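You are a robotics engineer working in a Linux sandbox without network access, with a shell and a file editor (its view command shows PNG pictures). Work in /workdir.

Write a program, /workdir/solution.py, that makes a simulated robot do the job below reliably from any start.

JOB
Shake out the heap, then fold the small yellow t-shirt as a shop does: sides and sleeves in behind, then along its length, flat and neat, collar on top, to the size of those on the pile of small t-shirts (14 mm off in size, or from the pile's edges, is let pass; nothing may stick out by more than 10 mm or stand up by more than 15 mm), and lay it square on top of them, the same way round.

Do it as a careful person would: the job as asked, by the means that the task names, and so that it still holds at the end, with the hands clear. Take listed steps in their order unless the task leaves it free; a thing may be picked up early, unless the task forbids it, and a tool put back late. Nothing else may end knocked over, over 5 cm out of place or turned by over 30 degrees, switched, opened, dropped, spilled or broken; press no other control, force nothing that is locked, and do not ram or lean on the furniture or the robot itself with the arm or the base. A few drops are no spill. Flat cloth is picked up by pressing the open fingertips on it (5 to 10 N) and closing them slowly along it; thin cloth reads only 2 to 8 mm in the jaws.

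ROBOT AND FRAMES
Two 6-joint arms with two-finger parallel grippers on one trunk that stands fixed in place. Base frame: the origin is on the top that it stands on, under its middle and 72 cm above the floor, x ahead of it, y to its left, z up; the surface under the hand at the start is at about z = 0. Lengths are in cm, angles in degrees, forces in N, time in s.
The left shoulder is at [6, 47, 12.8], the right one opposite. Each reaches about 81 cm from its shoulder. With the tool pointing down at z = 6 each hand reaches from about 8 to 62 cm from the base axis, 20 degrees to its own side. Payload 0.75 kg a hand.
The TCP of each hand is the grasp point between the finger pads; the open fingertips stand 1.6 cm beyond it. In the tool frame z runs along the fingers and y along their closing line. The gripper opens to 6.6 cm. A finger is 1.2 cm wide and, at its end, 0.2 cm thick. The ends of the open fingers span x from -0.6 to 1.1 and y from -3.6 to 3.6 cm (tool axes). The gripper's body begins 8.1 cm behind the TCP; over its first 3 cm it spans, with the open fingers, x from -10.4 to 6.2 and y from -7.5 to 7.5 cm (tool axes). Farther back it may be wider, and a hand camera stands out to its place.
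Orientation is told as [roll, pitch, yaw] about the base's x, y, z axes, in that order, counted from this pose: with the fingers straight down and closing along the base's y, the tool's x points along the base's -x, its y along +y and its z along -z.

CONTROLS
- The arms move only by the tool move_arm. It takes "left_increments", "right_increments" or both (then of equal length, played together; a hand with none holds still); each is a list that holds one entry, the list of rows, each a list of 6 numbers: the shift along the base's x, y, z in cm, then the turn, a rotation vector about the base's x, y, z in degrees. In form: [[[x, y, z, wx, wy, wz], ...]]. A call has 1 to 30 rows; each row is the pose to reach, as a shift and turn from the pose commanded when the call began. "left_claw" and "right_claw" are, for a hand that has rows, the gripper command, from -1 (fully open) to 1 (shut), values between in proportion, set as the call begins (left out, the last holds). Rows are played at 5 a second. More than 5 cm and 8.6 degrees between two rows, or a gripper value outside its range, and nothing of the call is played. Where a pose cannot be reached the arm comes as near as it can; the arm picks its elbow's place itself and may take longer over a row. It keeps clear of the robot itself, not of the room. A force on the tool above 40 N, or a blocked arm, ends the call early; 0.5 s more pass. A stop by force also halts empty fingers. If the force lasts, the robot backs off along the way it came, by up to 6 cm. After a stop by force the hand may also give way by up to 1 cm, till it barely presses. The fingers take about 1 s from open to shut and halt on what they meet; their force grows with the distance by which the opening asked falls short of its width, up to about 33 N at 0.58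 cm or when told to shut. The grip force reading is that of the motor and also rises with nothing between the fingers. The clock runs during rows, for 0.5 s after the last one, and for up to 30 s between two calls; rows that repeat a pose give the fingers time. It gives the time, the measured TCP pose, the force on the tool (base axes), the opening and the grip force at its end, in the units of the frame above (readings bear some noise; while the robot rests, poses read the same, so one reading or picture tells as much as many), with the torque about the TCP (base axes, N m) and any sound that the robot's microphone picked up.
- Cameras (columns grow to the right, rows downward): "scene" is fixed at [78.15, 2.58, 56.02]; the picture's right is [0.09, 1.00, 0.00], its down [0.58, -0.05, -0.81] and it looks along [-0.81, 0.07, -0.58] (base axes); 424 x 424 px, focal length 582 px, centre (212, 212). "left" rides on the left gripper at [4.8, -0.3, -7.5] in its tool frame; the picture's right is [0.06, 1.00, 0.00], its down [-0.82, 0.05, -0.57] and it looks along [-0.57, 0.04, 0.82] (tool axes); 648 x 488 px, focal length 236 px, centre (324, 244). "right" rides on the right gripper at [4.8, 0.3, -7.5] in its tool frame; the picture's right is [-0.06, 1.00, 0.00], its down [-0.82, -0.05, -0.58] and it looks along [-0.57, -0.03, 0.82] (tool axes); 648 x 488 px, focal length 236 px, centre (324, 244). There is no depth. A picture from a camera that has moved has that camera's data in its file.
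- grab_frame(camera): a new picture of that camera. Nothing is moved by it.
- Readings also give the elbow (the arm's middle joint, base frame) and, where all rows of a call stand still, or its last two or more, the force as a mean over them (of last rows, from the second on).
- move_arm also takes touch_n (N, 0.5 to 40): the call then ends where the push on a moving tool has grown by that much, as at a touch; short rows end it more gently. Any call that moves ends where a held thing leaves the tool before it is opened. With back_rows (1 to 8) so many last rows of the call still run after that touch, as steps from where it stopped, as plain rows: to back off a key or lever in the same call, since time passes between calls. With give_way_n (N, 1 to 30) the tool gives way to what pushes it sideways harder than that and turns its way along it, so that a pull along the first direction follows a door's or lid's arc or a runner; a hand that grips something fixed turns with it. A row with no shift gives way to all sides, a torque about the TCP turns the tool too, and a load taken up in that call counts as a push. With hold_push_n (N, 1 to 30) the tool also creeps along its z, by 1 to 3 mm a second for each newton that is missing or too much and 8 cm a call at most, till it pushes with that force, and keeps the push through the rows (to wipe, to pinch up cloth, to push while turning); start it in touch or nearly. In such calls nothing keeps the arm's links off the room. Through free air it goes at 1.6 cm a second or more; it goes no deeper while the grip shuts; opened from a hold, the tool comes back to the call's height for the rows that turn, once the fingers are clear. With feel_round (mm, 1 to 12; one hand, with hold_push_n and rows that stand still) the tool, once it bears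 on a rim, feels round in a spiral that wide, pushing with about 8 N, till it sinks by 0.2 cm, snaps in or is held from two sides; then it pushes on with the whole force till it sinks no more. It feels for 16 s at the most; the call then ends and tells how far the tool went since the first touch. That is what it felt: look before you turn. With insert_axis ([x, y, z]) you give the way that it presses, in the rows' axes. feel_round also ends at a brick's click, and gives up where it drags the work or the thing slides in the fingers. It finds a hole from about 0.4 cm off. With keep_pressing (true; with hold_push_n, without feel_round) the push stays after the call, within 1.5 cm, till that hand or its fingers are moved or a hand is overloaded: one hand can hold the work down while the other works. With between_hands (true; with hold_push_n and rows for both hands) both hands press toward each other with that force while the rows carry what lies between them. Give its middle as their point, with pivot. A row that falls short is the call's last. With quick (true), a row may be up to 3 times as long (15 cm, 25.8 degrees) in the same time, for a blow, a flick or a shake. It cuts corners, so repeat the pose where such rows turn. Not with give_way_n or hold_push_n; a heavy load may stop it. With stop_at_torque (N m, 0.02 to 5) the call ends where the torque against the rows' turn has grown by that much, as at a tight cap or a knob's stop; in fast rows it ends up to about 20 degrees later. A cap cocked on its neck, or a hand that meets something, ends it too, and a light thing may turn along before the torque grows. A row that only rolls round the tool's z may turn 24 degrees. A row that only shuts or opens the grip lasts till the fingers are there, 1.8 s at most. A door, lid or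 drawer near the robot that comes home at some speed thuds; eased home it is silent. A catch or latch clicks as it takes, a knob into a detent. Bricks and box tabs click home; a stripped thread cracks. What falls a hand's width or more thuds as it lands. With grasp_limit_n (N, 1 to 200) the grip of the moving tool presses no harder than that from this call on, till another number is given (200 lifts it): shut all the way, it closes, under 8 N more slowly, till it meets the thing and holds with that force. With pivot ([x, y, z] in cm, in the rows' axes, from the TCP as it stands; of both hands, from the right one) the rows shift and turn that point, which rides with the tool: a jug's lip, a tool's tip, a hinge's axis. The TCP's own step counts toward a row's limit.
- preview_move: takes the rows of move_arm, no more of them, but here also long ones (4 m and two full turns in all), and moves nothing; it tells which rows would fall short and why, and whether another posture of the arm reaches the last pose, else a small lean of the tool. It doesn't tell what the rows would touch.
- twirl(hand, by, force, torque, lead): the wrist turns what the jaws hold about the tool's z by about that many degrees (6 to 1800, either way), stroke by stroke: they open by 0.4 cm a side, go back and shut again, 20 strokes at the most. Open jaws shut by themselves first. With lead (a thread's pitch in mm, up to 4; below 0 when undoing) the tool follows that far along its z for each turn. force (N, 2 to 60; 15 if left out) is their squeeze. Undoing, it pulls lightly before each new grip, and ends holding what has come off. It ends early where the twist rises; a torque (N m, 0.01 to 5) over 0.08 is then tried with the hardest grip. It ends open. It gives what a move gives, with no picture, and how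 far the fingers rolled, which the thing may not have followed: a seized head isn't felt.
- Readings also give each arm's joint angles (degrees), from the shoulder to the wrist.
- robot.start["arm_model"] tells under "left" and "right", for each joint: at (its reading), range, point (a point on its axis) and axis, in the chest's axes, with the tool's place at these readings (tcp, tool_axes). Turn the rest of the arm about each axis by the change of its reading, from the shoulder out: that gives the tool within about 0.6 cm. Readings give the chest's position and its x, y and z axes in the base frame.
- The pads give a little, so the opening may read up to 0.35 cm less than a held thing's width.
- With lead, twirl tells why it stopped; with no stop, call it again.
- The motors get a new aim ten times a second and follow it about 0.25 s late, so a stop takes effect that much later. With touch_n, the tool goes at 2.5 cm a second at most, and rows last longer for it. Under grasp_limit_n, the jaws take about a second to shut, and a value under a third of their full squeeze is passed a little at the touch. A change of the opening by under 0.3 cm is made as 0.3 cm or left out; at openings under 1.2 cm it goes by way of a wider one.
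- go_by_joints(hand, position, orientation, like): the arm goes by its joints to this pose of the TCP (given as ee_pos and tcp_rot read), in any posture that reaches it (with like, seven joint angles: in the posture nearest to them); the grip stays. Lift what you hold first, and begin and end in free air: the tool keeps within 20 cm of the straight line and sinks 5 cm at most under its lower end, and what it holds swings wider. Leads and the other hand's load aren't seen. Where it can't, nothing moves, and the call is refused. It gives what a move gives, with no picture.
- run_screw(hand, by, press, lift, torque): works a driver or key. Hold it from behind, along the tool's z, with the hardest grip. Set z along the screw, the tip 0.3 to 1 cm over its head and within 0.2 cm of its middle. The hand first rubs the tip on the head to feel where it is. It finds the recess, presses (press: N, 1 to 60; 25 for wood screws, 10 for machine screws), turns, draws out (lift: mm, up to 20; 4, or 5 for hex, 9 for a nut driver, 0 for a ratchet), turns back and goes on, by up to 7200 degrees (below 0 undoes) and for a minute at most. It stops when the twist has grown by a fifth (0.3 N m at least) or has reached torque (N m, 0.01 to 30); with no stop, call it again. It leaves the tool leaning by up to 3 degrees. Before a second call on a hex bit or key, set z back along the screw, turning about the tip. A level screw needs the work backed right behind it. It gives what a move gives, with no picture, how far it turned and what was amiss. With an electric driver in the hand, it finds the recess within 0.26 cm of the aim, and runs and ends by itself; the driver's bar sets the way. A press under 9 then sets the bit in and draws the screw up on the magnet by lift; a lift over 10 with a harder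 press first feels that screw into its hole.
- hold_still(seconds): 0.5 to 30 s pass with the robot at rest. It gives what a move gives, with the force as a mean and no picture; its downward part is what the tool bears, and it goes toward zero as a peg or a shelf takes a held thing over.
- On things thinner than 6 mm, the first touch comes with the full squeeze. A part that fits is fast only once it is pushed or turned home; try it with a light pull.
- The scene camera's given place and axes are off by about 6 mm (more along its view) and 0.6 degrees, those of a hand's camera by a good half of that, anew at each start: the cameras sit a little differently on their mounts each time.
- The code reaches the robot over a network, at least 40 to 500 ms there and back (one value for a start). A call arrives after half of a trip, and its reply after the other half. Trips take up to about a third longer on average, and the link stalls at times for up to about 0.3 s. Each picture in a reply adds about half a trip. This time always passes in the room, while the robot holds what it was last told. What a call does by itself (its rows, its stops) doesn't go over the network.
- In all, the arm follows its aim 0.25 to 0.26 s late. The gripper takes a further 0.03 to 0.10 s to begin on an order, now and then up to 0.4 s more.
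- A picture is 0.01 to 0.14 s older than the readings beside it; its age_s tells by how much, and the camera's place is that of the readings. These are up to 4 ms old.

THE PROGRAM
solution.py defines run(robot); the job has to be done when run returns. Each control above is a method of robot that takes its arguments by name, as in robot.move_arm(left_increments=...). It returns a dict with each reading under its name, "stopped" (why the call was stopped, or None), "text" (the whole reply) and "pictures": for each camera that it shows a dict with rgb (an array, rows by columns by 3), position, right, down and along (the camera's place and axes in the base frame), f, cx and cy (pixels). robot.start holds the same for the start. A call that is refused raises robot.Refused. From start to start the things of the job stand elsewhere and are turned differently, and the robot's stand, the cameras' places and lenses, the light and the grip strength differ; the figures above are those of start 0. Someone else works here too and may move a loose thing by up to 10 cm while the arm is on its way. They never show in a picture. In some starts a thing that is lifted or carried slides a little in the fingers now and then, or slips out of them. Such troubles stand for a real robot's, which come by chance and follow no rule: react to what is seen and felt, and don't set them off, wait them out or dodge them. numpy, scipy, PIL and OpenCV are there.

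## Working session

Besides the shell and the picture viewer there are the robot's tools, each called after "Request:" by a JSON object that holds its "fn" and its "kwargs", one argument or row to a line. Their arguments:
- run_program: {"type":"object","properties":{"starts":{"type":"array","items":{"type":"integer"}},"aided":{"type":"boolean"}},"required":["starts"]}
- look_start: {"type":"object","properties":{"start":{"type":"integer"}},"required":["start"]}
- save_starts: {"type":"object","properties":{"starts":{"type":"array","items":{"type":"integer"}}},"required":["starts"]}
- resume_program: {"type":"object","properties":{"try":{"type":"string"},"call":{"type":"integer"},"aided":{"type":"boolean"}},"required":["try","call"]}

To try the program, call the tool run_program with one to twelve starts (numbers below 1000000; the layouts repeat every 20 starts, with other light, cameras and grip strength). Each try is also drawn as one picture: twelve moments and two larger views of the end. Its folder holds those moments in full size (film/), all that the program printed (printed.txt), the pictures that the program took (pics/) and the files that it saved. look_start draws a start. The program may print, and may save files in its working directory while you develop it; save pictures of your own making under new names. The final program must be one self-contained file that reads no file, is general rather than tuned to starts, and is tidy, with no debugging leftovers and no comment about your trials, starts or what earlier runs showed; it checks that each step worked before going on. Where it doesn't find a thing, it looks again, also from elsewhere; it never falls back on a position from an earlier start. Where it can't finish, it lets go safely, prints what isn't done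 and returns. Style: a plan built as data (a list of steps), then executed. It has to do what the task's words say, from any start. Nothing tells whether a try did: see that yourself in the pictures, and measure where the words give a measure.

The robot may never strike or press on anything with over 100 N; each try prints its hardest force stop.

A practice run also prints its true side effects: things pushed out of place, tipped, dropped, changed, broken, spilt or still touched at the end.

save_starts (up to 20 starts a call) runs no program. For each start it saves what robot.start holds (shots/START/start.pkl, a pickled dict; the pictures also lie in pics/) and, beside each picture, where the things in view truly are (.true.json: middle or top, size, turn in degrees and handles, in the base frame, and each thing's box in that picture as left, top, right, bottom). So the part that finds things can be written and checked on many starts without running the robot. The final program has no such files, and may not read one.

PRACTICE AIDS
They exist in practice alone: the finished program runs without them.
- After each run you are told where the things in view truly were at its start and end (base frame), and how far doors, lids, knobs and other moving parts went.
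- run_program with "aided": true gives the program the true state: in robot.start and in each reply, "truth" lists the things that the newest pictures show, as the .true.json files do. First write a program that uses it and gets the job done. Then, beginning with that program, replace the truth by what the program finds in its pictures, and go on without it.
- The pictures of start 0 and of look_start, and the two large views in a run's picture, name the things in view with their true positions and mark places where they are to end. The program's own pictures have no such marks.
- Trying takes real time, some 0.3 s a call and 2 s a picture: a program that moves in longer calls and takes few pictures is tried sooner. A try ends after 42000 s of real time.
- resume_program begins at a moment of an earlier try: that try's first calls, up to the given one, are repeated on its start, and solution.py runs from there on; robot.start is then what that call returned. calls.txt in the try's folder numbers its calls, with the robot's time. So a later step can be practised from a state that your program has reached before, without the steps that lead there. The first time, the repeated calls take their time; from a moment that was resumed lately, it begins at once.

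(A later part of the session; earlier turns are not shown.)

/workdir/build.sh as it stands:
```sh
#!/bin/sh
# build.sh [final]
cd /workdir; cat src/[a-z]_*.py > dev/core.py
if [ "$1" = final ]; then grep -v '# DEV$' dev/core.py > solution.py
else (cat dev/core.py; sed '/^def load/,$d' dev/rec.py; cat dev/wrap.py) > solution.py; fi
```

```bash
cd /workdir && cat src/f_hands.py src/g_push.py
```

```text
# ---------------------------------------------------------------- taking hold of cloth

# From here the two hands' cameras see the whole work area, and each is out of the other's way.
PARK = {hand: Pose(np.array([27, 4 + 24.5 * SIDE[hand], 40]), attitude(-90 * SIDE[hand], 15)) for hand in HANDS}
MIDDLE = np.array([30.0, 6.0, 0.0])  # Of the part of the table that both hands reach.
CAMERA_PLACE = np.array([-4.8, 0, 9.1])
LEANS = np.array(sorted(((a, b, 0) for a, b in itertools.product(range(-60, 61, 5), repeat=2) if np.hypot(a, b) < 63),
                        key=norm))
LEAN_TURNS = Rotation.from_rotvec(LEANS, degrees=True).as_matrix()
HOVER, PINCH_FORCE, EMPTY_GAP = 4.0, 8.0, 0.11


class Grip(NamedTuple):
    """Where to pinch, the azimuth of the closing line, by how much it may differ, and the opening."""
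    point: np.ndarray
    line: float
    play: float = 30
    gap: float = 3.5
    keeps_lean: bool = False  # Pinched cloth turns with the fingers, so a hand that rights itself spreads it.


def corner_grip(corner):
    return Grip(corner.point + 1.3 * corner.inward, azimuth(corner.inward) + 90, 45)


def wish(tip, spin=0.0, lean=0.0, toward=0.0):
    """A place for the fingertips, with the hand's turn from its stance: the yaw and lean in which it carries."""
    return Pose(tip, attitude(spin, lean, toward))


def strain(hand, stance, wishes):
    """By how many degrees, on average, the hand has to lean away from the wishes to reach them."""
    fits = [in_reach(hand, Pose(tip, LEAN_TURNS @ rot @ attitude(*stance))) for tip, rot in wishes]
    return np.where(fits, norm(LEANS), 180).min(1).mean()


def holds(hand, grip, wishes):
    """The ways in which a hand can make a grip and then follow the wishes, as (cost, stance, pose)."""
    spins = np.array([0] + [azimuth(rot[:, 0]) + outward(hand, grip.point) - outward(hand, tip) for tip, rot in wishes])
    for off, flip in itertools.product(np.arange(-grip.play, grip.play + 1, 15), (-90, 90)):
        yaw = grip.line + off + flip
        roll = abs(wrap(yaw - outward(hand, grip.point)) + spins).max()
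        for lean in (0, 10, -10, 20, -20, 30, -28, 40):
            lowest_corner = attitude(yaw, lean) @ [np.interp(lean, [-10, 0, 10, 40], [0.6, 0, -0.6, -1.0]), 0, 0]
            pose, stance = Pose(at(grip.point) - lowest_corner, attitude(yaw, lean)), (yaw, lean * grip.keeps_lean)
            if roll < 160 and in_reach(hand, pose) and in_reach(hand, pose.shifted(HOVER * UP), 0.5):
                cost = abs(off) / 30 + abs(lean) / 40 + (lean / 30) ** 2 + (roll / 125) ** 4
                yield cost + (strain(hand, stance, wishes) if grip.keeps_lean else 0), stance, pose


def above(pose):
    return pose.shifted(HOVER * UP + 5 * pose.rot[:, 2])


def eased(station, before=None):
    """The same places with the hands leaning just enough for reach and room, and no wrist unwound since before."""
    poses, fits = {**PARK, **station}, dict.fromkeys(HANDS, np.array([0]))
    for hand, (tip, rot) in station.items():
        leaning = Pose(tip, LEAN_TURNS @ rot)
        rolled = wrist_roll(hand, leaning) - wrist_roll(hand, (before or station)[hand])
        fits[hand] = np.flatnonzero(in_reach(hand, leaning) & (abs(rolled) < 170))
    for some in (slice(1), slice(30), slice(0, 150, 3), slice(0, None, 7)):
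        pairs = dict(zip(HANDS, np.ix_(*(fits[hand][some] for hand in HANDS))))
        room = room_between({hand: Pose(tip, LEAN_TURNS[pairs[hand]] @ rot) for hand, (tip, rot) in poses.items()})
        if (room > 1).any():
            cost = np.where(room > 1, sum(norm(LEANS[pairs[hand]]) ** 2 for hand in HANDS), np.inf)
            best = dict(zip(HANDS, np.unravel_index(cost.argmin(), cost.shape)))
            return {hand: Pose(tip, LEAN_TURNS[fits[hand][some][best[hand]]] @ rot) for hand, (tip, rot) in station.items()}
    raise Setback("a place is out of reach")


def passable(start, end):
    longest = max(norm(pose.tip - start[hand].tip) for hand, pose in end.items())
    steps = [{hand: start[hand].toward(pose, part) for hand, pose in end.items()}
             for part in np.linspace(0, 1, 4 + int(longest / 8))]
    return (all(room_between({**PARK, **step}) > 0 and all(in_reach(*item, 0) for item in step.items())
                for step in steps[1:-1])
            and all(abs(np.diff([wrist_roll(hand, step[hand]) for step in steps])).max() < 180 for hand in end))


def midway(hand, start, end):
    """The pose half way, with the wrist rolled the way round that its joint allows."""
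    pose = start.toward(end, 0.5)
    roll = (wrist_roll(hand, start) + wrist_roll(hand, end)) / 2
    return Pose(pose.tip, pose.rot @ attitude(roll - wrist_roll(hand, pose)))


def way(start, end, halvings=3):
    """Stations that lead from start to end."""
    if passable(start, end):
        return [end]
    if not halvings:
        raise Setback("the way is blocked")
    middle = eased({hand: midway(hand, start[hand], pose) for hand, pose in end.items()})
    return way(start, middle, halvings - 1) + way(middle, end, halvings - 1)


def route_poses(start, stances, wishes):
    stations = [start]
    for wished in wishes:
        end = eased({hand: Pose(tip, rot @ attitude(*stances[hand])) for hand, (tip, rot) in wished.items()}, stations[-1])
        stations += way(stations[-1], end)
    return stations[1:]


class Hold(NamedTuple):
    """For each hand its grip, its stance, and the pose in which it pinches."""
    grips: dict
    stances: dict
    poses: dict


def choose_hold(grips, route):
    """Which hand makes which grip, and how, so that the route (a function of {hand: grip}) can be gone after it."""
    options = []
    for order in itertools.permutations(HANDS, len(grips)):
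        shares = dict(zip(order, grips))
        if wishes := route(shares):
            for choice in itertools.product(*(holds(hand, grip, [wished[hand] for wished in wishes])
                                              for hand, grip in shares.items())):
                cost = sum(cost - SIDE[hand] * pose.tip[1] / 20 for hand, (cost, _, pose) in zip(order, choice))
                options.append((cost, shares, choice))
    tried = set()
    for _, shares, choice in sorted(options, key=lambda option: option[0]):
        stances, poses = ({hand: hold[k] for hand, hold in zip(shares, choice)} for k in (1, 2))
        if len(tried) < 40 and tuple(stances.items()) not in tried and room_between({**PARK, **poses}) > 1:
            tried.add(tuple(stances.items()))
            with contextlib.suppress(Setback):
                way(PARK, eased({hand: above(pose) for hand, pose in poses.items()}))
                last = route_poses(poses, stances, route(shares))[-1]
                way(PARK, eased({hand: above(pose) for hand, pose in last.items()}))
                return Hold(shares, stances, poses)
    raise Setback("the hands cannot get at the cloth there")


def viewpoints(target, slant, bearing, distance=30):
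    """Poses of the right hand whose camera sees the target past the fingers, from that side; the easiest first."""
    sight = -np.cos(np.radians(slant)) * UP - np.sin(np.radians(slant)) * heading(bearing)
    poses = []
    for yaw in range(0, 360, 15):
        rot = attitude(yaw, slant, bearing + 180) @ attitude(0, -50)
        poses.append(Pose(target - distance * sight - rot @ CAMERA_PLACE, rot))
    return sorted((pose for pose in poses if in_reach("right", pose, 2)),
                  key=lambda pose: -pose.rot[2, 2] - 0.2 * pose.rot[:, 0] @ heading(outward("right", pose.tip)))


def outline_shift(patch, closer, point):
    """By how much a closer look shows the outline round a point shifted, and how ill it fits even so."""
    apart = norm(patch.outline - at(point))
    near = (apart < apart.min() + 4) & (on_map(shrunk(closer.seen, 3), patch.outline) > 0.5)
    if near.sum() < 6:
        return np.zeros(3), 0.0
    shifts = np.array([(x, y, 0) for x, y in itertools.product(np.arange(-1.5, 1.51, 0.1), repeat=2)])
    misfits = np.minimum(abs(on_map(closer.depth, patch.outline[near] + shifts[:, None])), 1.5).mean(1)
    best = np.argmin(misfits + 0.08 * norm(shifts))
    # A straight piece of outline tells nothing about a shift along it.
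    telling, axes = np.linalg.eigh(patch.normals[near].T @ patch.normals[near] / near.sum())
    return axes @ ((telling > 0.12) * (shifts[best] @ axes)), misfits[best]


class Hands(Arms):
    """Pinches cloth, carries it along a route and lets go."""

    def __init__(self, robot):
        super().__init__(robot)
        self.stances, self.taken_at, self.station = {}, {}, {}

    def park(self):
        stations = [PARK]
        with contextlib.suppress(Setback):
            stations = way(self.aim, PARK)
        if any(norm(self.aim[hand].tip - PARK[hand].tip) > 2 for hand in HANDS):
            self.move(*stations, step=10, rest=1, gaps=dict.fromkeys(HANDS, FULL_GAP))

    def survey(self, z=0.3):
        self.park()
        return Cloth([self.look(hand) for hand in HANDS], z)

    def look_from(self, target, slant, bearing):
        for pose in viewpoints(target, slant, bearing)[:8]:
            with contextlib.suppress(Setback):
                way(PARK, {"right": pose})
                self.go(*way(self.aim, {"right": pose}), step=10, rest=1, gaps={"right": FULL_GAP})
                break
        return self.look("right")

    def take(self, cloth, hold, floor=0.0, flat=True):
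        """Makes the grips of a hold after a close look at each, and tries them with a short lift."""
        poses = {hand: pose.shifted(floor * UP) for hand, pose in hold.poses.items()}
        self.go(*way(self.aim, {**PARK, **eased({hand: above(pose) for hand, pose in poses.items()})}),
                {hand: pose.shifted((HOVER + cloth.z - floor) * UP) for hand, pose in poses.items()},
                step=10, rest=1, gaps={hand: grip.gap for hand, grip in hold.grips.items()})
        self.stances, self.taken_at, self.station = hold.stances, {}, hold.poses
        for hand, grip in hold.grips.items():
            self.take_stock(hand)
            shift, misfit = outline_shift(cloth.patch, Cloth([self.look(hand)], cloth.z).patch, grip.point)
            self.robot.say("aim", hand, np.round(grip.point, 1), np.round(shift, 1), round(misfit, 2))  # DEV
            if misfit > (0.8 if flat else 1.4):
                raise Setback("the shirt is no longer where it was seen")
            if flat and misfit < 0.3:
                poses[hand] = poses[hand].shifted(shift)
        self.go(*({hand: pose.shifted(z * UP) for hand, pose in poses.items()} for z in (0.9, 0.1)), step=3)
        self.play({hand: [self.aim[hand]] * 3 for hand in poses}, dict.fromkeys(poses, 0), hold_push_n=PINCH_FORCE)
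        self.check_hold()
        self.taken_at = {hand: self.pose(hand) for hand in poses}
        self.go({hand: self.aim[hand].shifted((SAG + 2.5) * UP) for hand in poses}, step=1.9, rest=1)
        self.check_hold()

    def go(self, *stations, **options):
        if not self.move(*stations, **options):
            raise Setback(self.state["stopped"] or "a hand did not get to its place")

    def check_hold(self):
        if any(self.gap(hand) < EMPTY_GAP for hand in self.stances):
            raise Setback("the cloth is not in the fingers")

    def carry(self, wishes, **options):
        stations = route_poses(self.station, self.stances, wishes)
        self.station = stations[-1]
        self.go(*stations, **options)
        self.check_hold()

    def let_go(self, brush=None, gap=3.0):
        """Opens the fingers, brushes them along to the wished places to lay the pinched ends down, and draws back."""
        ends = {hand: self.aim[hand] for hand in self.stances}
        clear = {hand: pose.shifted(HOVER * UP) for hand, pose in ends.items()}
        with contextlib.suppress(Setback):
            ends = route_poses(self.station, self.stances, [brush])[-1] if brush else ends
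            clear = eased({hand: above(pose) for hand, pose in ends.items()})
        paths = {hand: [self.aim[hand].toward(end, part) for part in (0.1, 0.4, 1)]
                 + [end.toward(clear[hand], part) for part in (0.25, 0.6, 1)] for hand, end in ends.items()}
        if paths:
            self.play(paths, dict.fromkeys(paths, gap), quick=True)
        self.stances = {}

    def put_down(self):
        """Brings what is still held down: where it was taken if that is near, else drawn out over the free table."""
        holding = [hand for hand in self.stances if hand in self.taken_at and self.gap(hand) > EMPTY_GAP]
        carried = [self.aim[hand].tip - self.taken_at[hand].tip for hand in holding]
        if any(shift[2] > 26 or norm(at(shift)) > 15 for shift in carried):
            drawn = np.mean([SIDE[hand] for hand in holding]) * np.array([0, 9, 0])
            wishes = [{hand: wish(at(self.aim[hand].tip, max(self.aim[hand].tip[2], 24))) for hand in self.stances}]
            wishes += [{hand: wish(MIDDLE + shift + (0, 9 * SIDE[hand], 0)) for hand in self.stances}
                       for shift in ((-6, 0, 38) - drawn, (12, 0, 2) + drawn)]
            with contextlib.suppress(Setback):
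                self.move(*route_poses(self.aim, self.stances, wishes))
        elif holding:
            self.move({hand: pose.shifted(UP) for hand, pose in self.taken_at.items()})
        self.let_go()
        if low := {hand: pose.shifted(9 * UP) for hand, pose in self.aim.items() if pose.tip[2] < 5}:
            self.move(low)


# ---------------------------------------------------------------- sliding the pile

PUSH_HEIGHT, TURN_DRAG = 1.3, 27.0
PUSH_TWIST = 4.5  # Degrees by which the wrist yields to a push across the arm.
FOOT_ROOM, SHOULDER_ROOM = 13.8, 10.5  # How far the pile and a pushing hand stay from the axis of the arm's stand.
# The arcs to choose from: quarter turns from the collar's direction to the hand's, length, turn, and slant to the hand.
ARCS = np.array([arc for arc in itertools.product(range(4), np.arange(2.5, 32, 1.25), range(-50, 51, 5), (-8, 0, 8))
                 if abs(arc[2]) < 4.5 * arc[1]])
EFFORTS = 1.5 + (ARCS[:, 0] == 2) / 2 + ARCS[:, 1] / 40 + (ARCS[:, 2] / ARCS[:, 1] / 6) ** 2 + abs(ARCS[:, 3]) / 25
RIM = np.array(list(itertools.product((-1, 0, 1), repeat=2))) * (PILE_WIDTH, PILE_LENGTH) / 2


class Push(NamedTuple):
    """Two fingertips, held square to one side of the pile, slide it along an arc."""
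    pile: Box
    quarter: int
    length: float
    spin: float
    slant: float

    def after(self, part=1.0):
        """The pile after so much of the way. Takes many arcs at once."""
        chord = part * self.length * np.sinc(part * self.spin / 360)
        course = heading(self.pile.up + 90 * self.quarter + self.slant + part * self.spin / 2)
        return self.pile._replace(centre=self.pile.centre + (chord * course.T).T, up=self.pile.up + part * self.spin)

    def touch(self, part, back):
        """Where the fingertips stand when they are so far back from the pile, and the azimuth in which they face it."""
        pile = self.after(part)
        facing, depth = pile.up + 90 * self.quarter, pile.width if self.quarter % 2 else pile.length
        lever = TURN_DRAG * np.radians(self.spin) / self.length + depth / 2 * np.radians(self.slant)
        return pile.centre - (depth / 2 + back) * heading(facing) + lever * heading(facing - 90), facing


def push_poses(push):
    """A hand, its way to the pile, and its stations: low before the pile, along the arc, back from it and up."""
    for lean, hand, flip in itertools.product((22, 15), HANDS[::-1], (0, 180)):
        def pose(part, back, z):
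            tip, facing = push.touch(part, back)
            twist = PUSH_TWIST * np.sin(np.radians(facing - outward(hand, tip)))
            return Pose(at(tip, z), attitude(facing + flip - twist, lean, facing))

        def fits(pose):
            room = norm((arm_balls(hand, pose) - SHOULDER[hand])[:, :2]) - RADII
            return room[:len(HAND_BALLS)].min() > SHOULDER_ROOM and in_reach(hand, pose)

        poses = [pose(0, 3.5, 13), pose(0, 3, 4), pose(0, 2.5, PUSH_HEIGHT),
                 *(pose(part, 0, PUSH_HEIGHT) for part in np.linspace(0, 1, 7)), pose(1, 2.5, 1.5), pose(1, 5, 13)]
        if all(map(fits, poses)) and all(passable({hand: a}, {hand: b}) for a, b in zip(poses, poses[1:])):
            with contextlib.suppress(Setback):
                way(PARK, {hand: poses[-1]})
                return hand, way(PARK, {hand: poses[0]}), [{hand: p} for p in poses[1:]]
    return None


def room_for(pile, shirt):
    """How far the pile stays from the patch of the shirt on the table, if there is one."""
    return -np.max([on_map(shirt.depth, pile.frame.point(place)) for place in RIM], 0) if shirt else np.inf


def crowding(pile):
    """By how much the pile is too near to the right arm's stand."""
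    return np.maximum(FOOT_ROOM - pile.beyond(SHOULDER["right"]), 0)


def next_push(pile, misfit, shirt, barred):
    """The first of the one or two pushes that do most against the misfit (a function of piles) with the least effort."""
    def costs(pile):
        ends = Push(pile, *ARCS.T).after()
        free = (abs(ends.centre[:, :2] - (35, -29)) < (13, 19)).all(1) & (room_for(ends, shirt) > 3) & (crowding(ends) == 0)
        return np.where(free, EFFORTS + misfit(ends), np.inf)

    def possible(push):
        return (not shirt or on_map(shirt.depth, push.touch(0, 3)[0]) < -1) and push_poses(push)

    plans, direct = [], costs(pile)
    for k in np.flatnonzero(np.isfinite(direct) & ~np.isin(ARCS[:, 0], barred)):
        first = Push(pile, *ARCS[k])
        plans.append((direct[k], first))
        if first.slant == 0:
            for then, arcs in zip(np.split(costs(first.after()), 4), np.split(ARCS, 4)):
                plans.append((EFFORTS[k] + then.min(), first, Push(first.after(), *arcs[then.argmin()])))
    for _, *pushes in sorted(plans, key=lambda plan: plan[0])[:3000]:
        if all(map(possible, pushes)):
            return pushes[0]
    raise Setback("no hand can slide the pile")


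def out_of_hand(pile):
    """By how much the pile stands too far for the left hand, or too near to the trunk for the right one."""
    stretch = np.maximum(*(norm(pile.frame.point((4.5, down)) - at(SHOULDER["left"])) for down in (-9, 9.5)))
    return np.maximum(stretch - 68.3, 2 * (21 - pile.frame.point((-5.8, 9.5))[..., 0]))


def unhandiness(pile):
    """How ill the pile stands for laying the shirt on it."""
    beyond = out_of_hand(pile)
    return (np.maximum(beyond, -2.5) / 2 + 3 * (beyond > 0) + np.interp(pile.centre[..., 0], (31, 36, 48), (0, 0.3, 12))
            + (wrap(pile.up - 18) / 22) ** 4)


def hindrance(pile):
    """How far the pile stands from a place beside the work area."""
    return norm((pile.centre - (33, -32, 0)) / (9, 6, 1))


def displacement(pile, home):
    """How far the pile is out of its place; under 1 it is back."""
    return np.hypot(norm(pile.centre - home.centre) / 3.0, wrap(pile.up - home.up) / 20) + crowding(pile) / 1.5
```

```bash
cd /workdir && cat src/h_routes.py
```

```text
# ---------------------------------------------------------------- the routes of the hands

class Lay(NamedTuple):
    """How a hanging shirt is drawn out on the table."""
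    end: np.ndarray  # Where the hands let go.
    course: float
    run: float
    lean: float = 0.0
    brush: tuple = (0.0, 1.4)  # How much farther the opened fingers go, and at which height.

    @property
    def line(self):
        """The azimuth from the right hand to the left one."""
        return (self.course + 120) % 180 - 30


AWAY = Lay(at((46.5, 4.5), 1.3), 0, 30)
SIDEWAYS = Lay(at((27, -5.5), 1.0), -90, 21.5, 20, (4.5, 0.4))
INWARD = Lay(at((14, 3), 1.2), 192, 35, 20, (1.5, 1.3))
END_DROP, HEM_DROP, HEM_SPAN, WIDEST_SPAN = 28, 33, 23.5, 36
FOLDING_PLACE = Frame(at((47.05, 6.4)), 12.0)
# How far from the middle line the right (-1) and the left (1) side are creased, at the collar and at the hem.
# The creases run together, so that the lower half stays hidden behind the upper one.
CREASES = {-1: (7.0, 6.4), 1: (7.15, 6.1)}
SIDE_LIFTS = {-1: (13.0, 9.3), 1: (12.0, 8.3)}
LIFT_INSET, LIFT_GAP, LIFT_STRETCH, UPPER_HALF = 1.4, 6.5, 1.4, 17.9
BULGE = 0.15  # The side that is folded last bulges, which shifts the middle of the shirt to the left.
TUCK, LAYING_LEAN = 22, 25  # The fingertips turn toward each other by TUCK, which keeps the hanging halves narrow.


class Hang:
    """A shirt that hangs from both hands by its drop."""

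    def __init__(self, grips, drop, span=None):
        self.points, self.drop = {hand: grip.point for hand, grip in grips.items()}, drop
        apart = self.points["left"] - self.points["right"]
        self.line, self.span = 90 + wrap(azimuth(apart) - 90), span or min(norm(apart) - 2, WIDEST_SPAN)

    def held(self, middle, z, line, slack=0.0, lean=0.0, toward=0.0):
        return {hand: wish(at(middle + SIDE[hand] * (self.span - slack) / 2 * heading(line), z),
                           line - self.line, lean, toward) for hand in HANDS}

    def lift(self, middle=MIDDLE, line=90):
        start, spin = np.mean(list(self.points.values()), 0), line - self.line
        return [{hand: wish(at(point + 0.2 * (middle - start), 7)) for hand, point in self.points.items()},
                self.held((start + middle) / 2, self.drop / 2 + 7, self.line + 0.3 * spin, 1),
                self.held(middle, self.drop + 3, self.line + 0.7 * spin), self.held(middle, self.drop + 5, line)]

    def lay(self, lay):
        """The last station is where the opened fingers brush to."""
        stations = ((lay.run, self.drop + 2.5, 0, 0), (lay.run - 0.5, min(self.drop, lay.run), 0, 0),
                    (6, lay.end[2] + 2.7, 0.5, 0.7), (0, lay.end[2], 1, 1), (-lay.brush[0], lay.brush[1], 1, 1))
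        return [self.held(lay.end - back * heading(lay.course), z, lay.line, slack, part * lay.lean, lay.course + 180)
                for back, z, slack, part in stations]


def showing_places(hang, stances, scene):
    """Where to hang the shirt so that the scene camera sees its lower end past the arms; the best first."""
    found = []
    for x, y, line in itertools.product((24, 30, 36, 42), (0, 6, 12), (70, 90, 110)):
        with contextlib.suppress(Setback):
            poses = eased({hand: Pose(tip, rot @ attitude(*stances[hand]))
                           for hand, (tip, rot) in hang.held(at((x, y)), hang.drop + 5, line).items()})
            targets = np.array([(x, y, z) + side * heading(line) for z in (2, 22) for side in (-5, 5)])
            sight = np.linspace(targets, scene.place, 25).reshape(-1, 1, 3)
            clear = min((norm(sight - arm_balls(*item)) - RADII).min() for item in poses.items())
            inside = (scene.centre - abs(scene.pixels(targets) - scene.centre)).min()
            square = abs(unit(at(scene.place - (x, y, 0))) @ heading(line + 90))
            detour = norm(at((x, y)) - MIDDLE) / 40 + abs(line - 90) / 150
            found.append((min(clear, 4) / 4 + min(inside, 20) / 30 + 2 * min(square, 0.8) - detour, at((x, y)), line))
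    return [place[1:] for place in sorted(found, key=lambda place: -place[0])]


def extent(patch, frame, axis, where, band=1.0):
    """The outline's least and greatest place across (axis 0) or down (axis 1), within a band of the other axis."""
    places = frame.place(patch.outline)
    within = places[abs(places[:, 1 - axis] - where) < band, axis]
    if not len(within):
        raise Spoilt("the shirt is out of shape")
    return within.min(), within.max()


def hem_rolled(patch, frame):
    return np.mean([np.ptp(extent(patch, frame, 1, across, 0.6)) for across in (-6, 0, 6)]) < HEM_MIDDLE[1] - 2


def crease(side, down):
    return np.interp(down, [0, HEM_MIDDLE[1]], CREASES[side])


def side_grips(patch, frame, side):
    """At both ends of the crease: on the shoulder and on the hem."""
    shoulder, hem = CREASES[side]
    top, bottom = extent(patch, frame, 1, side * shoulder, 0.6)[0], extent(patch, frame, 1, side * hem, 0.6)[1]
    return [Grip(frame.point((shoulder, top + 2.6), side), frame.up + 90, 15, 3.0),
            Grip(frame.point((hem, bottom - 1.0), side), frame.up + 45 * side, 15, 3.4)]


def side_route(grips, frame, goal, side):
    """Lifts the crease till side and sleeve hang from it, then carries it out over them to its place in the goal."""
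    def wishes(grip):
        across, down = frame.place(grip.point)
        height = np.interp(down, [0, HEM_MIDDLE[1]], SIDE_LIFTS[side])
        for out, z, leaning, stretch, part in ((-2, 3, 0, 0.5, 0), *[(-height, height, 0.4, 0.9, 0)] * 2,
                                               (-6.8, 6.3, 0.8, 0.9, 0), (-4.5, 3.4, 1, 0.9, 0.15),
                                               (-1, 1.3, 1, 0.5, 1), (0, 1.4, 1, 0.5, 1)):
            place = across + side * out, down + stretch * np.sign(down - HEM_MIDDLE[1] / 2)
            yield wish(at((1 - part) * frame.point(place) + part * goal.point(place), z),
                       part * wrap(goal.up - frame.up), 30 * leaning, frame.up - 90 * side)

    return [dict(zip(grips, station)) for station in zip(*map(wishes, grips.values()))]


def length_route(span, fold, pile):
    """Lifts the strip by its fold, sets both hanging ends on the pile's collar edge and draws the fold to the other."""
    def station(frame, down, z, lean=0.0, tuck=TUCK):
        return {hand: Pose(at(frame.point((span / 2, down), SIDE[hand]), z),
                           attitude(frame.up - fold.up, lean, frame.up) @ attitude(0, tuck, fold.up - 90 * SIDE[hand]))
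                for hand in HANDS}

    ridge, goal = LIFT_GAP / 2 - 0.7, Frame(pile.frame.point((-BULGE, 0)), pile.up)
    drop, end = UPPER_HALF - ridge, PILE_LENGTH / 2 - ridge - 0.25
    return [station(fold, 0, 6, tuck=0), station(fold, 0, PILE_HEIGHT + drop + 1.5)] + [
        station(goal, down, PILE_HEIGHT + z, part * LAYING_LEAN)
        for down, z, part in ((-8.4, drop + 1.5, 0), (-8.0, drop - 1.9, 0), (-3.1, drop - 5.5, 0.2), (end - 4.4, 4.6, 0.7),
                              (end, 2.0, 1), (end + ridge + 1.5, 3.0, 1))]


def pat_route(pile):
    """Presses lightly on the folded shirt, spot by spot, from the sleeves down to the fold."""
    spots = [pile.frame.point((3.0, down), side * (-1) ** row) for row, down in enumerate((-3, -0.5, 2.5, 5.5))
             for side in (-1, 1)]
    tips = [at(spot, PILE_HEIGHT + z) for spot in spots for z in (5, 1.0, 5)]
    return [eased({"right": Pose(tip, attitude(pile.up))}) for tip in [tips[0] + 5 * UP, *tips, tips[-1] + 8 * UP]]


def square_route(pile, depth):
    """Nudges both sides of the folded shirt in, to that depth within the pile's edges, from the fold up."""
    def station(out, down, z):
        return eased({hand: Pose(at(pile.frame.point((PILE_WIDTH / 2 + 0.6 + out, down), SIDE[hand]), PILE_HEIGHT + z),
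                                 attitude(pile.up - 90 * SIDE[hand], 20)) for hand in HANDS})

    return [station(3.5, 2.5, 9), station(3.5, 2.5, 2.5),
            *(station(out, down, 0.25 + depth / 2) for down in (2.5, -2, -6) for out in (3, -depth, 3)), station(4, -6, 9)]
```

```bash
cd /workdir && cat src/i_job.py; cat dev/wrap.py dev/dry.sh
```

```text
# ---------------------------------------------------------------- the job

# Places (x, y, z, yaw, lean) of the left and the right hand from which the cameras' errors are found.
LOOKOUTS = [((22, 14, 21, 0, 0), (30, -35, 21, 0, 0)), ((38, 14, 16, -90, 0), (34, -30, 28, 90, 0)),
            ((36, 14, 26, -50, 28), (32, -16, 18, 60, 0))]
# Slants and bearings for close looks at the pile: from over its middle, and from over each of its corners.
SIGHTS = ((8, 90), (25, 45), (25, 135), (25, 225), (25, 315))
NUDGES = (0.4, 0.8)  # How deep the sides of the folded shirt are nudged in, and once more if that is not enough.
MOST_SHAKES, MOST_PUSHES, MOST_LAYINGS, MOST_SETBACKS = 40, 5, 5, 20


class Job(Hands):
    """The steps of the job. Each one ends by looking whether it has worked."""

    def __init__(self, robot):
        super().__init__(robot)
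        self.scene = self.cloth = self.frame = self.pile = self.home = self.hem = self.stacked = None
        self.folded, self.spent, self.barred = [], [], []
        self.shakes = self.hem_shakes = self.layings = 0

    def take(self, *arguments, **options):
        self.cloth = None
        super().take(*arguments, **options)

    def look_over(self):
        views = [self.look(camera, picture) for camera, picture in self.robot.start["pictures"].items()
                 if self.state is self.robot.start or camera == "scene"]
        self.scene = next(view for view in views if view.camera == "scene")
        stations = [{hand: Pose(np.array(tip, float), attitude(yaw, lean, outward(hand, tip)))
                     for hand, (*tip, yaw, lean) in zip(HANDS, places)} for places in LOOKOUTS]
        for station in stations + [PARK]:
            self.move(station, step=10, rest=1)
            views += [self.look(hand) for hand in HANDS]
        self.errors, support = fit_camera_errors(views)
        self.robot.say("cal", support, {k: np.round(v, 3).tolist() for k, v in self.errors.items()})  # DEV
        self.take_stock(*HANDS)
        if min(support.values()) < 100:
            raise Setback("the cameras do not agree")
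        self.cloth = Cloth([view for view in views if view.camera in HANDS])
        self.pile = next(filter(None, map(pile_in, views)), None)
        self.find_pile()

    # ------------------------------------------------------------ shaking out

    def shake_out(self):
        """Hangs the shirt by two ends, then by its hem, until it lies flat and face up with its collar away."""
        self.folded, self.hem_shakes = [], 0
        while True:
            cloth = self.cloth = self.cloth or self.survey()
            if cloth.patch.area < 60:
                self.look_over()
                raise Setback("the shirt is not in sight")
            match = best_match(cloth.patch)
            flat = match.filled > 0.8 and all(match.near(place, side, 4.5) > 0.25
                                              for place in (NECK, HEM_CORNER) for side in (1, -1))
            face_up = flowers_face_up(cloth, match.frame) if flat else None
            self.robot.say("state", round(match.score, 2), round(match.filled, 2), flat, face_up, round(match.frame.up))  # DEV
            placed = abs(wrap(match.frame.up - FOLDING_PLACE.up)) < 15 and norm(match.frame.origin - FOLDING_PLACE.origin) < 8
            if face_up and placed and not hem_rolled(cloth.patch, match.frame):
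                self.frame, self.hem = match.frame, None
                return
            self.shakes += 1
            if self.shakes > MOST_SHAKES:
                raise Setback("the shirt will not lie flat")
            ends = [end for end in cloth.loose_ends() if self.pile.beyond(end.point) > 3.5]
            hems = self.likely_hems(cloth, ends, match, face_up) if len(ends) > 1 and self.hem_shakes < 3 else []
            if not any(self.hang_by_hem(cloth, *hem) for hem in hems):
                self.hem, self.hem_shakes = None, 0
                if not self.shake_by_ends(cloth, ends):
                    self.draw_in(cloth)

    def likely_hems(self, cloth, ends, match, face_up):
        """Pairs of corners that may be the hem's, and whether the first of them is known to be the left hand's."""
        matched = {hand: match.frame.point(HEM_CORNER, SIDE[hand] * (-1 if face_up is False else 1)) for hand in HANDS}
        for places, known in filter(None, [face_up is not None and (matched, True), self.hem,
                                           match.score > 0.36 and (matched, False)]):
            corners = [min(ends, key=lambda end: norm(end.point - places[hand]) - 3 * end.worth) for hand in HANDS]
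            if all(norm(corner.point - places[hand]) < 4 for hand, corner in zip(HANDS, corners)):
                yield corners, known
        corners = max(itertools.combinations(ends, 2), key=lambda pair: cloth.hem_likeness(*pair))
        if cloth.hem_likeness(*corners) > 0.25:
            yield corners, False

    def hang_by_hem(self, cloth, corners, known):
        """Lays the shirt out from its hem; if that would leave it face down, lays it sideways to change hands."""
        grips = [corner_grip(corner) for corner in corners]

        def route(shares):
            hang = Hang(shares, HEM_DROP, HEM_SPAN)
            crossed = abs(wrap(azimuth(grips[0].point - grips[1].point) - 90)) > 125
            if not known or (shares["left"] is grips[0]) != crossed:
                return hang.lift() + hang.lay(SIDEWAYS if known and crossed else INWARD)

        try:
            hold = choose_hold(grips, route)
        except Setback:
            return False
        hang, right_way = Hang(hold.grips, HEM_DROP, HEM_SPAN), hold.grips["left"] is grips[0] if known else None
        shows = [] if known else showing_places(hang, hold.stances, self.scene)[:5:4]
        self.take(cloth, hold)
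        self.hem, self.hem_shakes = None, self.hem_shakes + 1
        self.carry(hang.lift(*shows[0]) if shows else hang.lift(), step=7)
        for middle, line in shows:
            if right_way is None:
                self.carry([hang.held(middle, HEM_DROP + 5, line)], rest=2)
                right_way = front_faces_away(self.look("scene"), *(self.pose(hand).tip for hand in HANDS))
                self.robot.say("facing", right_way, middle, line)  # DEV
        lay = hang.lay(SIDEWAYS if right_way is False else INWARD)
        self.carry(lay[:-1], step=6)
        self.let_go(lay[-1])
        self.hem = ({OTHER[hand] if right_way is False else hand: at(pose.tip) for hand, pose in lay[-1].items()},
                    right_way is not None)
        self.robot.say("did", "swap" if right_way is False else "hem")  # DEV
        return True

    def shake_by_ends(self, cloth, ends):
        """Shakes the shirt by two clear corners that lie far apart, at best by one that hung low the time before."""
        def promise(pair):
            fresh = any(all(norm(end.point - point) > 12 for point in self.spent) for end in pair)
            return norm(pair[0].point - pair[1].point) * np.prod([min(end.worth, 0.45) for end in pair]) * (0.6 + fresh)

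        def route(shares):
            return Hang(shares, END_DROP).lift() + Hang(shares, END_DROP, WIDEST_SPAN).lay(AWAY)

        pairs = [pair for pair in itertools.combinations(ends, 2) if norm(pair[0].point - pair[1].point) > 12]
        for pair in sorted(pairs, key=promise, reverse=True)[:6]:
            with contextlib.suppress(Setback):
                hold = choose_hold([corner_grip(end) for end in pair], route)
                break
        else:
            return False
        hang = Hang(hold.grips, END_DROP)
        self.take(cloth, hold, flat=False)
        self.carry(hang.lift(), step=8)
        self.draw_taut(hang)
        self.play({hand: [self.aim[hand].shifted(-6 * UP)] * 2 + [self.aim[hand]] * 2 for hand in HANDS}, quick=True)
        self.check_hold()
        lay = hang.lay(AWAY)
        self.carry(lay[:-1], step=6)
        self.let_go(lay[-1])
        self.spent = [at(pose.tip) for pose in lay[-1].values()]
        self.robot.say("did (ends)", round(hang.span, 1))  # DEV
        return True

    def draw_taut(self, hang):
        """Parts the hands until the cloth holds them back."""
        self.take_stock(*HANDS)
        while hang.span < WIDEST_SPAN:
            hang.span = min(max(hang.span + 5, 25), WIDEST_SPAN)
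            self.carry(hang.lift()[-1:])
            reached = norm(self.pose("left").tip - self.pose("right").tip)
            self.robot.say("stretch", round(hang.span, 1), round(reached, 1))  # DEV
            if hang.span - reached > 1.8:
                hang.span = reached - 1
                return

    def draw_in(self, cloth):
        """Picks the shirt up with one hand, wherever it can be pinched, and draws it out in the middle of the table."""
        cloth = Cloth(cloth.views, 3.0)
        spots = MAP[cloth.patch.depth > 2]
        beyond = self.pile.beyond(spots)

        def route(shares):
            return [{hand: wish(tip) for hand in shares} for tip in
                    (at(grip.point, 25), at(MIDDLE - (6, 0, 0), 40), at(MIDDLE + (10, 0, 0), 5), at(MIDDLE + (14, 0, 0), 1))]

        for k in np.random.default_rng(self.shakes).permutation(np.flatnonzero(abs(beyond - 1) > 4))[:20]:
            grip = Grip(spots[k], 0, 90, 4.5)
            with contextlib.suppress(Setback):
                hold = choose_hold([grip], route)
                break
        else:
            raise Setback("no hand can get at the shirt")
        floor = PILE_HEIGHT if beyond[k] < 0 else 0.0
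        self.take(Cloth(cloth.views, floor + 2), hold, floor, flat=False)
        self.carry(route(hold.grips), step=6)
        self.let_go()
        self.robot.say("did draw")  # DEV

    # ------------------------------------------------------------ folding

    def check_folds(self):
        """Finds the shirt anew, and whether it lies flat with the folded sides tucked in."""
        if self.cloth is None:
            self.cloth = self.survey(0.7 if self.folded else 0.3)
            if self.cloth.patch.area < 380:
                raise Spoilt("the shirt is bunched up")
            across, down = PATTERN.T
            limits = [side * (crease(side, down) + 0.7 if side in self.folded else CUFF_TOP[0]) for side in (-1, 1)]
            match = Match(self.cloth.patch, self.frame, np.c_[np.clip(across, *limits), down])
            self.frame = match.frame
            across, down = self.frame.place(self.cloth.patch.outline).T
            self.robot.say("edges", np.round(self.frame.origin, 1), round(self.frame.up), round(match.filled, 2), round(match.score, 2), np.round([extent(self.cloth.patch, self.frame, 0, d, 3.5) for d in (4, 11, 17, 25, 31)], 1).T.tolist(), self.robot.shirt and self.robot.shirt["top_z"])  # DEV
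            if match.filled < 0.8 or any((side * across - crease(side, down)).max() > 3.5 for side in self.folded):
                raise Spoilt("the shirt does not lie flat with its sides in")
        return self.cloth

    def fold_side(self, side):
        cloth, frame = self.check_folds(), self.frame
        goal = Frame(frame.point((1.5, 0), side), frame.up) if self.folded else FOLDING_PLACE

        def route(grips):
            return side_route(grips, frame, goal, side)

        hold = choose_hold(side_grips(cloth.patch, frame, side), route)
        stations = route(hold.grips)
        self.take(cloth, hold)
        self.carry(stations[:4], step=3.5)
        self.level_hands()
        self.carry(stations[4:-1], step=2.5)
        self.let_go(stations[-1], 2.2)
        self.robot.say("folded", side)  # DEV
        self.frame, self.folded = goal, self.folded + [side]
        self.check_folds()

    def level_hands(self):
        """Count the next move from the heights that the hands have got to, and keep the pull between them."""
        for hand in HANDS:
            rise = (self.pose(hand).tip - self.aim[hand].tip)[2] * UP
            self.command[hand], self.aim[hand] = self.command[hand].shifted(rise), self.aim[hand].shifted(rise)

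    def fold_onto_pile(self):
        cloth, frame = self.check_folds(), self.frame
        top, bottom = extent(cloth.patch, frame, 1, 0, 5.5)
        down = (top + bottom - HEM_MIDDLE[1]) / 2 + UPPER_HALF
        right, left = extent(cloth.patch, frame, 0, down)
        fold = Frame(frame.point(((left + right) / 2, down)), frame.up)

        grips = [Grip(frame.point((across, down)), frame.up, 0, LIFT_GAP, keeps_lean=True)
                 for across in (left - LIFT_INSET, right + LIFT_INSET)]
        span = left - right - 2 * LIFT_INSET - 1
        self.take(cloth, choose_hold(grips, lambda shares: shares["left"] is grips[0] and length_route(span, fold, self.pile)))
        span = norm(self.taken_at["left"].tip - self.taken_at["right"].tip) + LIFT_STRETCH
        self.robot.say("pinched", [self.gap(h) for h in HANDS], self.stances, round(span, 1))  # DEV
        self.take_stock(*HANDS)
        self.carry(length_route(span, fold, self.pile)[:3], step=3.5, rest=1)
        self.look("scene")  # DEV
        for seen in filter(None, (pile_in(self.look(hand)) for hand in HANDS)):
            if norm(seen.centre - self.pile.centre) > 2.5:
                self.pile = seen._replace(up=self.pile.up + wrap(2 * (seen.up - self.pile.up)) / 2)
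                self.carry(length_route(span, fold, self.pile)[2:3], step=3.5, rest=1)
        stations = length_route(span, fold, self.pile)
        for leg in stations[3:4], stations[4:-2], stations[-2:-1]:
            self.take_stock(*HANDS)
            self.carry(leg, step=3.3)
            self.robot.say("laid", [(np.round(self.pose(h).tip - self.aim[h].tip, 1).tolist(), self.gap(h)) for h in HANDS])  # DEV
        self.let_go(stations[-1], 2.8)
        self.robot.say("folded length", round(top, 1), round(bottom, 1), round(left - right, 1))  # DEV
        self.layings += 1
        self.park()
        stack = stack_in([self.look("right")], self.pile.centre)
        if not stack or norm(stack.patch.centre - self.pile.centre) > 5:
            raise Spoilt("the shirt is not on the pile")

    def pat_flat(self):
        self.park()
        first, *stations = pat_route(self.pile)
        self.go(*way(self.aim, first), step=10, rest=1, gaps={"right": 3.0})
        self.take_stock("right")
        self.go(*stations, step=3.1)

    def square_sides(self, depth):
        self.park()
        high, low, *stations = square_route(self.pile, depth)
        self.go(*way(self.aim, high), low, step=9, rest=1, gaps=dict.fromkeys(HANDS, 2.5))
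        self.take_stock(*HANDS)
        self.go(*stations, step=2.3)

    def neaten(self):
        for depth in NUDGES:
            self.pat_flat()
            self.square_sides(depth)
            if not (amiss := self.measure_stack()):
                return
        if self.layings < MOST_LAYINGS:
            raise Spoilt(amiss)

    # ------------------------------------------------------------ the pile

    def pile_under(self, stack):
        """The pile has moved as the shirt on it has."""
        (was, pile), shirt = self.stacked, fit_box(stack.patch, self.pile.up)
        return pile._replace(centre=shirt.frame.point(was.frame.place(pile.centre)), up=pile.up + shirt.up - was.up)

    def pile_near(self, place, sight):
        view = self.look_from(at(place, PILE_HEIGHT), *sight)
        stack = self.stacked and stack_in([view], place)
        if stack and stack.patch.in_sight.mean() < 0.95:
            stack = stack_in([view, self.look_from(at(stack.patch.centre, PILE_HEIGHT), *sight)], stack.patch.centre)
        return self.pile_under(stack) if stack and stack.patch.in_sight.mean() > 0.85 else pile_in(view)

    def find_pile(self):
        """Looks at the pile from close by, and round about if it is not where it was."""
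        self.park()
        places = [self.pile.centre] if self.pile else []
        for place, sight in itertools.product(places + [at((32, y)) for y in (-30, -45, -15)], SIGHTS[:2]):
            if pile := self.pile_near(place, sight):
                self.pile = pile
                self.robot.say("pile", np.round(pile.centre[:2], 1), round(pile.up), [(t["centre"][:2], round(wrap(t["yaw"] + 90))) for k, t in sorted(self.robot.things.items())[::-1] if "folded" in k])  # DEV
                return
        raise Setback("the pile is not in sight")

    def slide_pile(self, there, misfit, shirt=None):
        """Pushes and looks till the pile is there. After a push that was held up, the next comes from another side."""
        for _ in range(MOST_PUSHES):
            if there(self.pile):
                return
            self.park()
            barred, self.barred = self.barred, []
            push = next_push(self.pile, misfit, shirt, barred)
            hand, approach, stations = push_poses(push)
            self.robot.say("push", hand, np.round(push.after().centre[:2], 1), round(push.after().up), "arc", [float(a) for a in push[1:]])  # DEV
            self.barred = [push.quarter]
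            self.go(*approach, stations[0], step=9, rest=1, gaps={hand: FULL_GAP})
            self.take_stock(hand)
            self.go(*stations[1:-2], step=2)
            self.pile, self.barred = push.after(), []
            self.go(*stations[-2:])
            self.find_pile()
        raise Setback("the pile does not get there")

    def fetch_pile(self):
        shirt = self.check_folds().patch
        self.find_pile()
        self.home = self.home or self.pile
        self.slide_pile(lambda pile: out_of_hand(pile) < 0.5, unhandiness, shirt)
        self.park()

    def set_pile_aside(self):
        if self.home:
            self.slide_pile(lambda pile: pile.centre[1] < -24, lambda pile: 2 * hindrance(pile), self.cloth.patch)

    def return_pile(self):
        if self.home:
            self.find_pile()
            self.slide_pile(lambda pile: displacement(pile, self.home) < 1, lambda pile: 3 * displacement(pile, self.home))

    def clear_pile(self):
        """Takes the shirt away if it has come to lie on the pile or against it."""
        self.stacked = None
        for _ in range(3):
            self.cloth = self.survey()
            if not (self.pile.beyond(self.cloth.patch.outline) < 0.5).any():
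                with contextlib.suppress(Setback):
                    return self.find_pile()
            self.draw_in(self.cloth)
        raise Setback("the shirt is still on the pile")

    def measure_stack(self):
        """What is amiss with the shirt on the pile, if anything."""
        self.park()
        stack = stack_in([self.look_from(at(self.pile.centre, STACK_HEIGHT), slant, self.pile.up + bearing)
                          for slant, bearing in SIGHTS], self.pile.centre)
        self.park()
        if not stack:
            raise Spoilt("the shirt is not on the pile")
        self.stacked = fit_box(stack.sights[0], self.pile.up), self.pile
        found = faults(stack, self.pile)
        self.robot.say("box", *faults.note, "top", self.robot.shirt and self.robot.shirt["top_z"], found)  # DEV
        return found and "the folded shirt " + " and ".join(found)

    def report(self):
        amiss = self.measure_stack()
        print(f"Not done: {amiss}" if amiss else "The shirt lies folded on the pile.")


class Step(NamedTuple):
    name: str
    action: object
    arguments: tuple = ()


SLIDE_BACK = Step("slide the pile back to its place", Job.return_pile)
PLAN = [Step("find the heap and the pile", Job.look_over),
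        Step("shake the shirt out and lay it face up", Job.shake_out),
        Step("fold one side and its sleeve in behind", Job.fold_side, (-1,)),
        Step("fold the other side and its sleeve in behind", Job.fold_side, (1,)),
        Step("slide the pile to where both hands reach it", Job.fetch_pile),
        Step("fold the shirt along its length onto the pile", Job.fold_onto_pile),
        Step("pat the shirt flat and neat", Job.neaten),
        SLIDE_BACK,
        Step("look the finished pile over", Job.report)]
START_OVER = [Step("take the shirt off the pile", Job.clear_pile), Step("slide the pile aside", Job.set_pile_aside), *PLAN[1:]]


def run(robot):
    job, steps, setbacks = Job(robot), list(PLAN), 0
    while steps:
        try:
            steps[0].action(job, *steps[0].arguments)
            steps.pop(0)
        except (Setback, robot.Refused) as trouble:
            print(f"Could not {steps[0].name}: {trouble}")
            robot.say("setback", steps[0].name[:9], trouble)  # DEV
            job.put_down()
            setbacks += 1
            if isinstance(trouble, Spoilt):
                steps = list(START_OVER)
            if setbacks >= MOST_SETBACKS:
                print("Not done: " + "; ".join(step.name for step in steps))
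                steps = [SLIDE_BACK] if setbacks == MOST_SETBACKS else []
    job.park()


run_job=run
def run(robot):
    R=Rec(robot,limit=220)
    try: run_job(R)
    except TimeoutError: R.say('timeout')
    except Exception: R.say('crash',traceback.format_exc())
#!/bin/bash
cd /workdir && ./build.sh; cd dev; L=("$@"); h=$(( (${#L[@]}+1)/2 ))
OMP_NUM_THREADS=1 python3 fake.py ${L[@]:0:$h} > /tmp/a.txt 2>&1 &
OMP_NUM_THREADS=1 python3 fake.py ${L[@]:$h} > /tmp/b.txt 2>&1; wait
for n in $@; do echo -n "== $n "; grep '>>' /tmp/f_start$n/trace.txt | grep 'variant\|did\|setback\|folded\|push \|facing\|crash\|pinched' | cut -c6-70 | head -22 | tr '\n' ';'; echo; done; grep -hv '>>' /tmp/a.txt /tmp/b.txt | uniq | cut -c1-200; for n in $@; do grep -A30 '>> crash' /tmp/f_start$n/trace.txt | tail -7; done
```

```bash
cd /workdir && time dev/dry.sh 182 187 184 189 197 188
```

```text
== 182 facing None [30.  6.  0.] 90;facing None [30. 12.  0.] 90;did hem;facing True [30.  6.  0.] 90;did hem;folded -1;folded 1;push right [ 29.9 -17.7] 20 arc [1.0, 23.75, 5.0, -8.0];pinched [0.4, 0.4] {'left': (np.float64(-77.52606392483641), 20),;folded length 0.1 34.7 14.3;push right [ 34. -41.] 15 arc [3.0, 23.75, -5.0, -8.0];
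== 187 facing None [24.  6.  0.] 110;facing None [30.  6.  0.] 110;did hem;facing True [24.  6.  0.] 110;did hem;folded -1;folded 1;push right [ 22.6 -19. ] -2 arc [1.0, 22.5, -20.0, 0.0];push right [ 30. -18.] 18 arc [0.0, 7.5, 20.0, 0.0];pinched [0.4, 0.4] {'left': (np.float64(-78.13619854035139), 20),;folded length 0.1 34.7 14.4;push right [ 37.1 -36.6] 23 arc [3.0, 20.0, 5.0, 0.0];push right [ 27.7 -40.2] 18 arc [2.0, 10.0, -5.0, 0.0];
== 184 facing None [30.  6.  0.] 90;facing None [30.  0.  0.] 90;did hem;facing False [30.  6.  0.] 90;did swap;did hem;folded -1;folded 1;push right [ 23.1 -19.2] 11 arc [1.0, 28.75, 5.0, 0.0];push right [ 29.1 -17.6] 21 arc [0.0, 6.25, 10.0, 0.0];pinched [0.4, 0.4] {'left': (np.float64(-78.151434134901), 20), ';folded length 0.1 34.7 14.4;push right [ 29.4 -47.2] -4 arc [3.0, 30.0, -25.0, -8.0];
== 189 facing None [30.  6.  0.] 110;facing None [36.  6.  0.] 110;did hem;facing False [30.  6.  0.] 110;did swap;did hem;folded -1;folded 1;push right [ 33.3 -14.1] 13 arc [1.0, 11.25, 50.0, 0.0];pinched [0.4, 0.4] {'left': (np.float64(-78.10818388141526), 20),;folded length -0.0 34.7 14.3;push left [ 34.1 -17.8] 8 arc [3.0, 3.75, -5.0, 0.0];push right [ 31.6 -26. ] -27 arc [3.0, 8.75, -35.0, -8.0];
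== 197 facing None [30.  6.  0.] 90;facing None [30. 12.  0.] 90;did hem;facing True [30.  6.  0.] 90;did hem;folded -1;folded 1;push right [ 35.5 -13.7] 13 arc [1.0, 12.5, 45.0, 8.0];pinched [0.4, 0.4] {'left': (np.float64(-78.10290237713463), 20),;folded length 0.0 34.7 14.3;push left [ 36.5 -17.3] 14 arc [3.0, 3.75, 0.0, 0.0];push right [ 35.3 -27.1] -27 arc [3.0, 10.0, -40.0, 0.0];
== 188 facing None [30.  6.  0.] 110;facing None [30.  0.  0.] 110;did hem;facing False [30.  6.  0.] 110;did swap;did hem;folded -1;folded 1;push right [ 25.4 -18.9] 12 arc [1.0, 22.5, 0.0, 0.0];push right [ 30.2 -17.6] 17 arc [0.0, 5.0, 5.0, 0.0];pinched [0.4, 0.4] {'left': (np.float64(-78.17884111436115), 20),;folded length -0.0 34.7 14.3;push right [ 30.4 -31.1] -17 arc [3.0, 13.75, -35.0, 0.0];push right [ 29.9 -40.9] 13 arc [3.0, 10.0, 30.0, 0.0];
Not done: the folded shirt is 23 mm off in size and is 27 mm off the pile's edge
182 t 223 off [2.4 0.3 2. ]
Not done: the folded shirt is 21 mm off in size and is 25 mm off the pile's edge
187 t 250 off [2.3 0.5 2. ]
Not done: the folded shirt is 22 mm off in size and is 27 mm off the pile's edge
184 t 259 off [ 2.5 -0.7  2. ]
Not done: the folded shirt is 23 mm off in size and is 30 mm off the pile's edge
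189 t 256 off [ 1.8 -1.3  2. ]
Not done: the folded shirt is 22 mm off in size and is 30 mm off the pile's edge
197 t 252 off [ 1.8 -1.3  2. ]
Not done: the folded shirt is 22 mm off in size and is 26 mm off the pile's edge
188 t 269 off [2.6 0.3 2. ]
real	0m47.172s
user	1m26.483s
sys	0m0.593s
```

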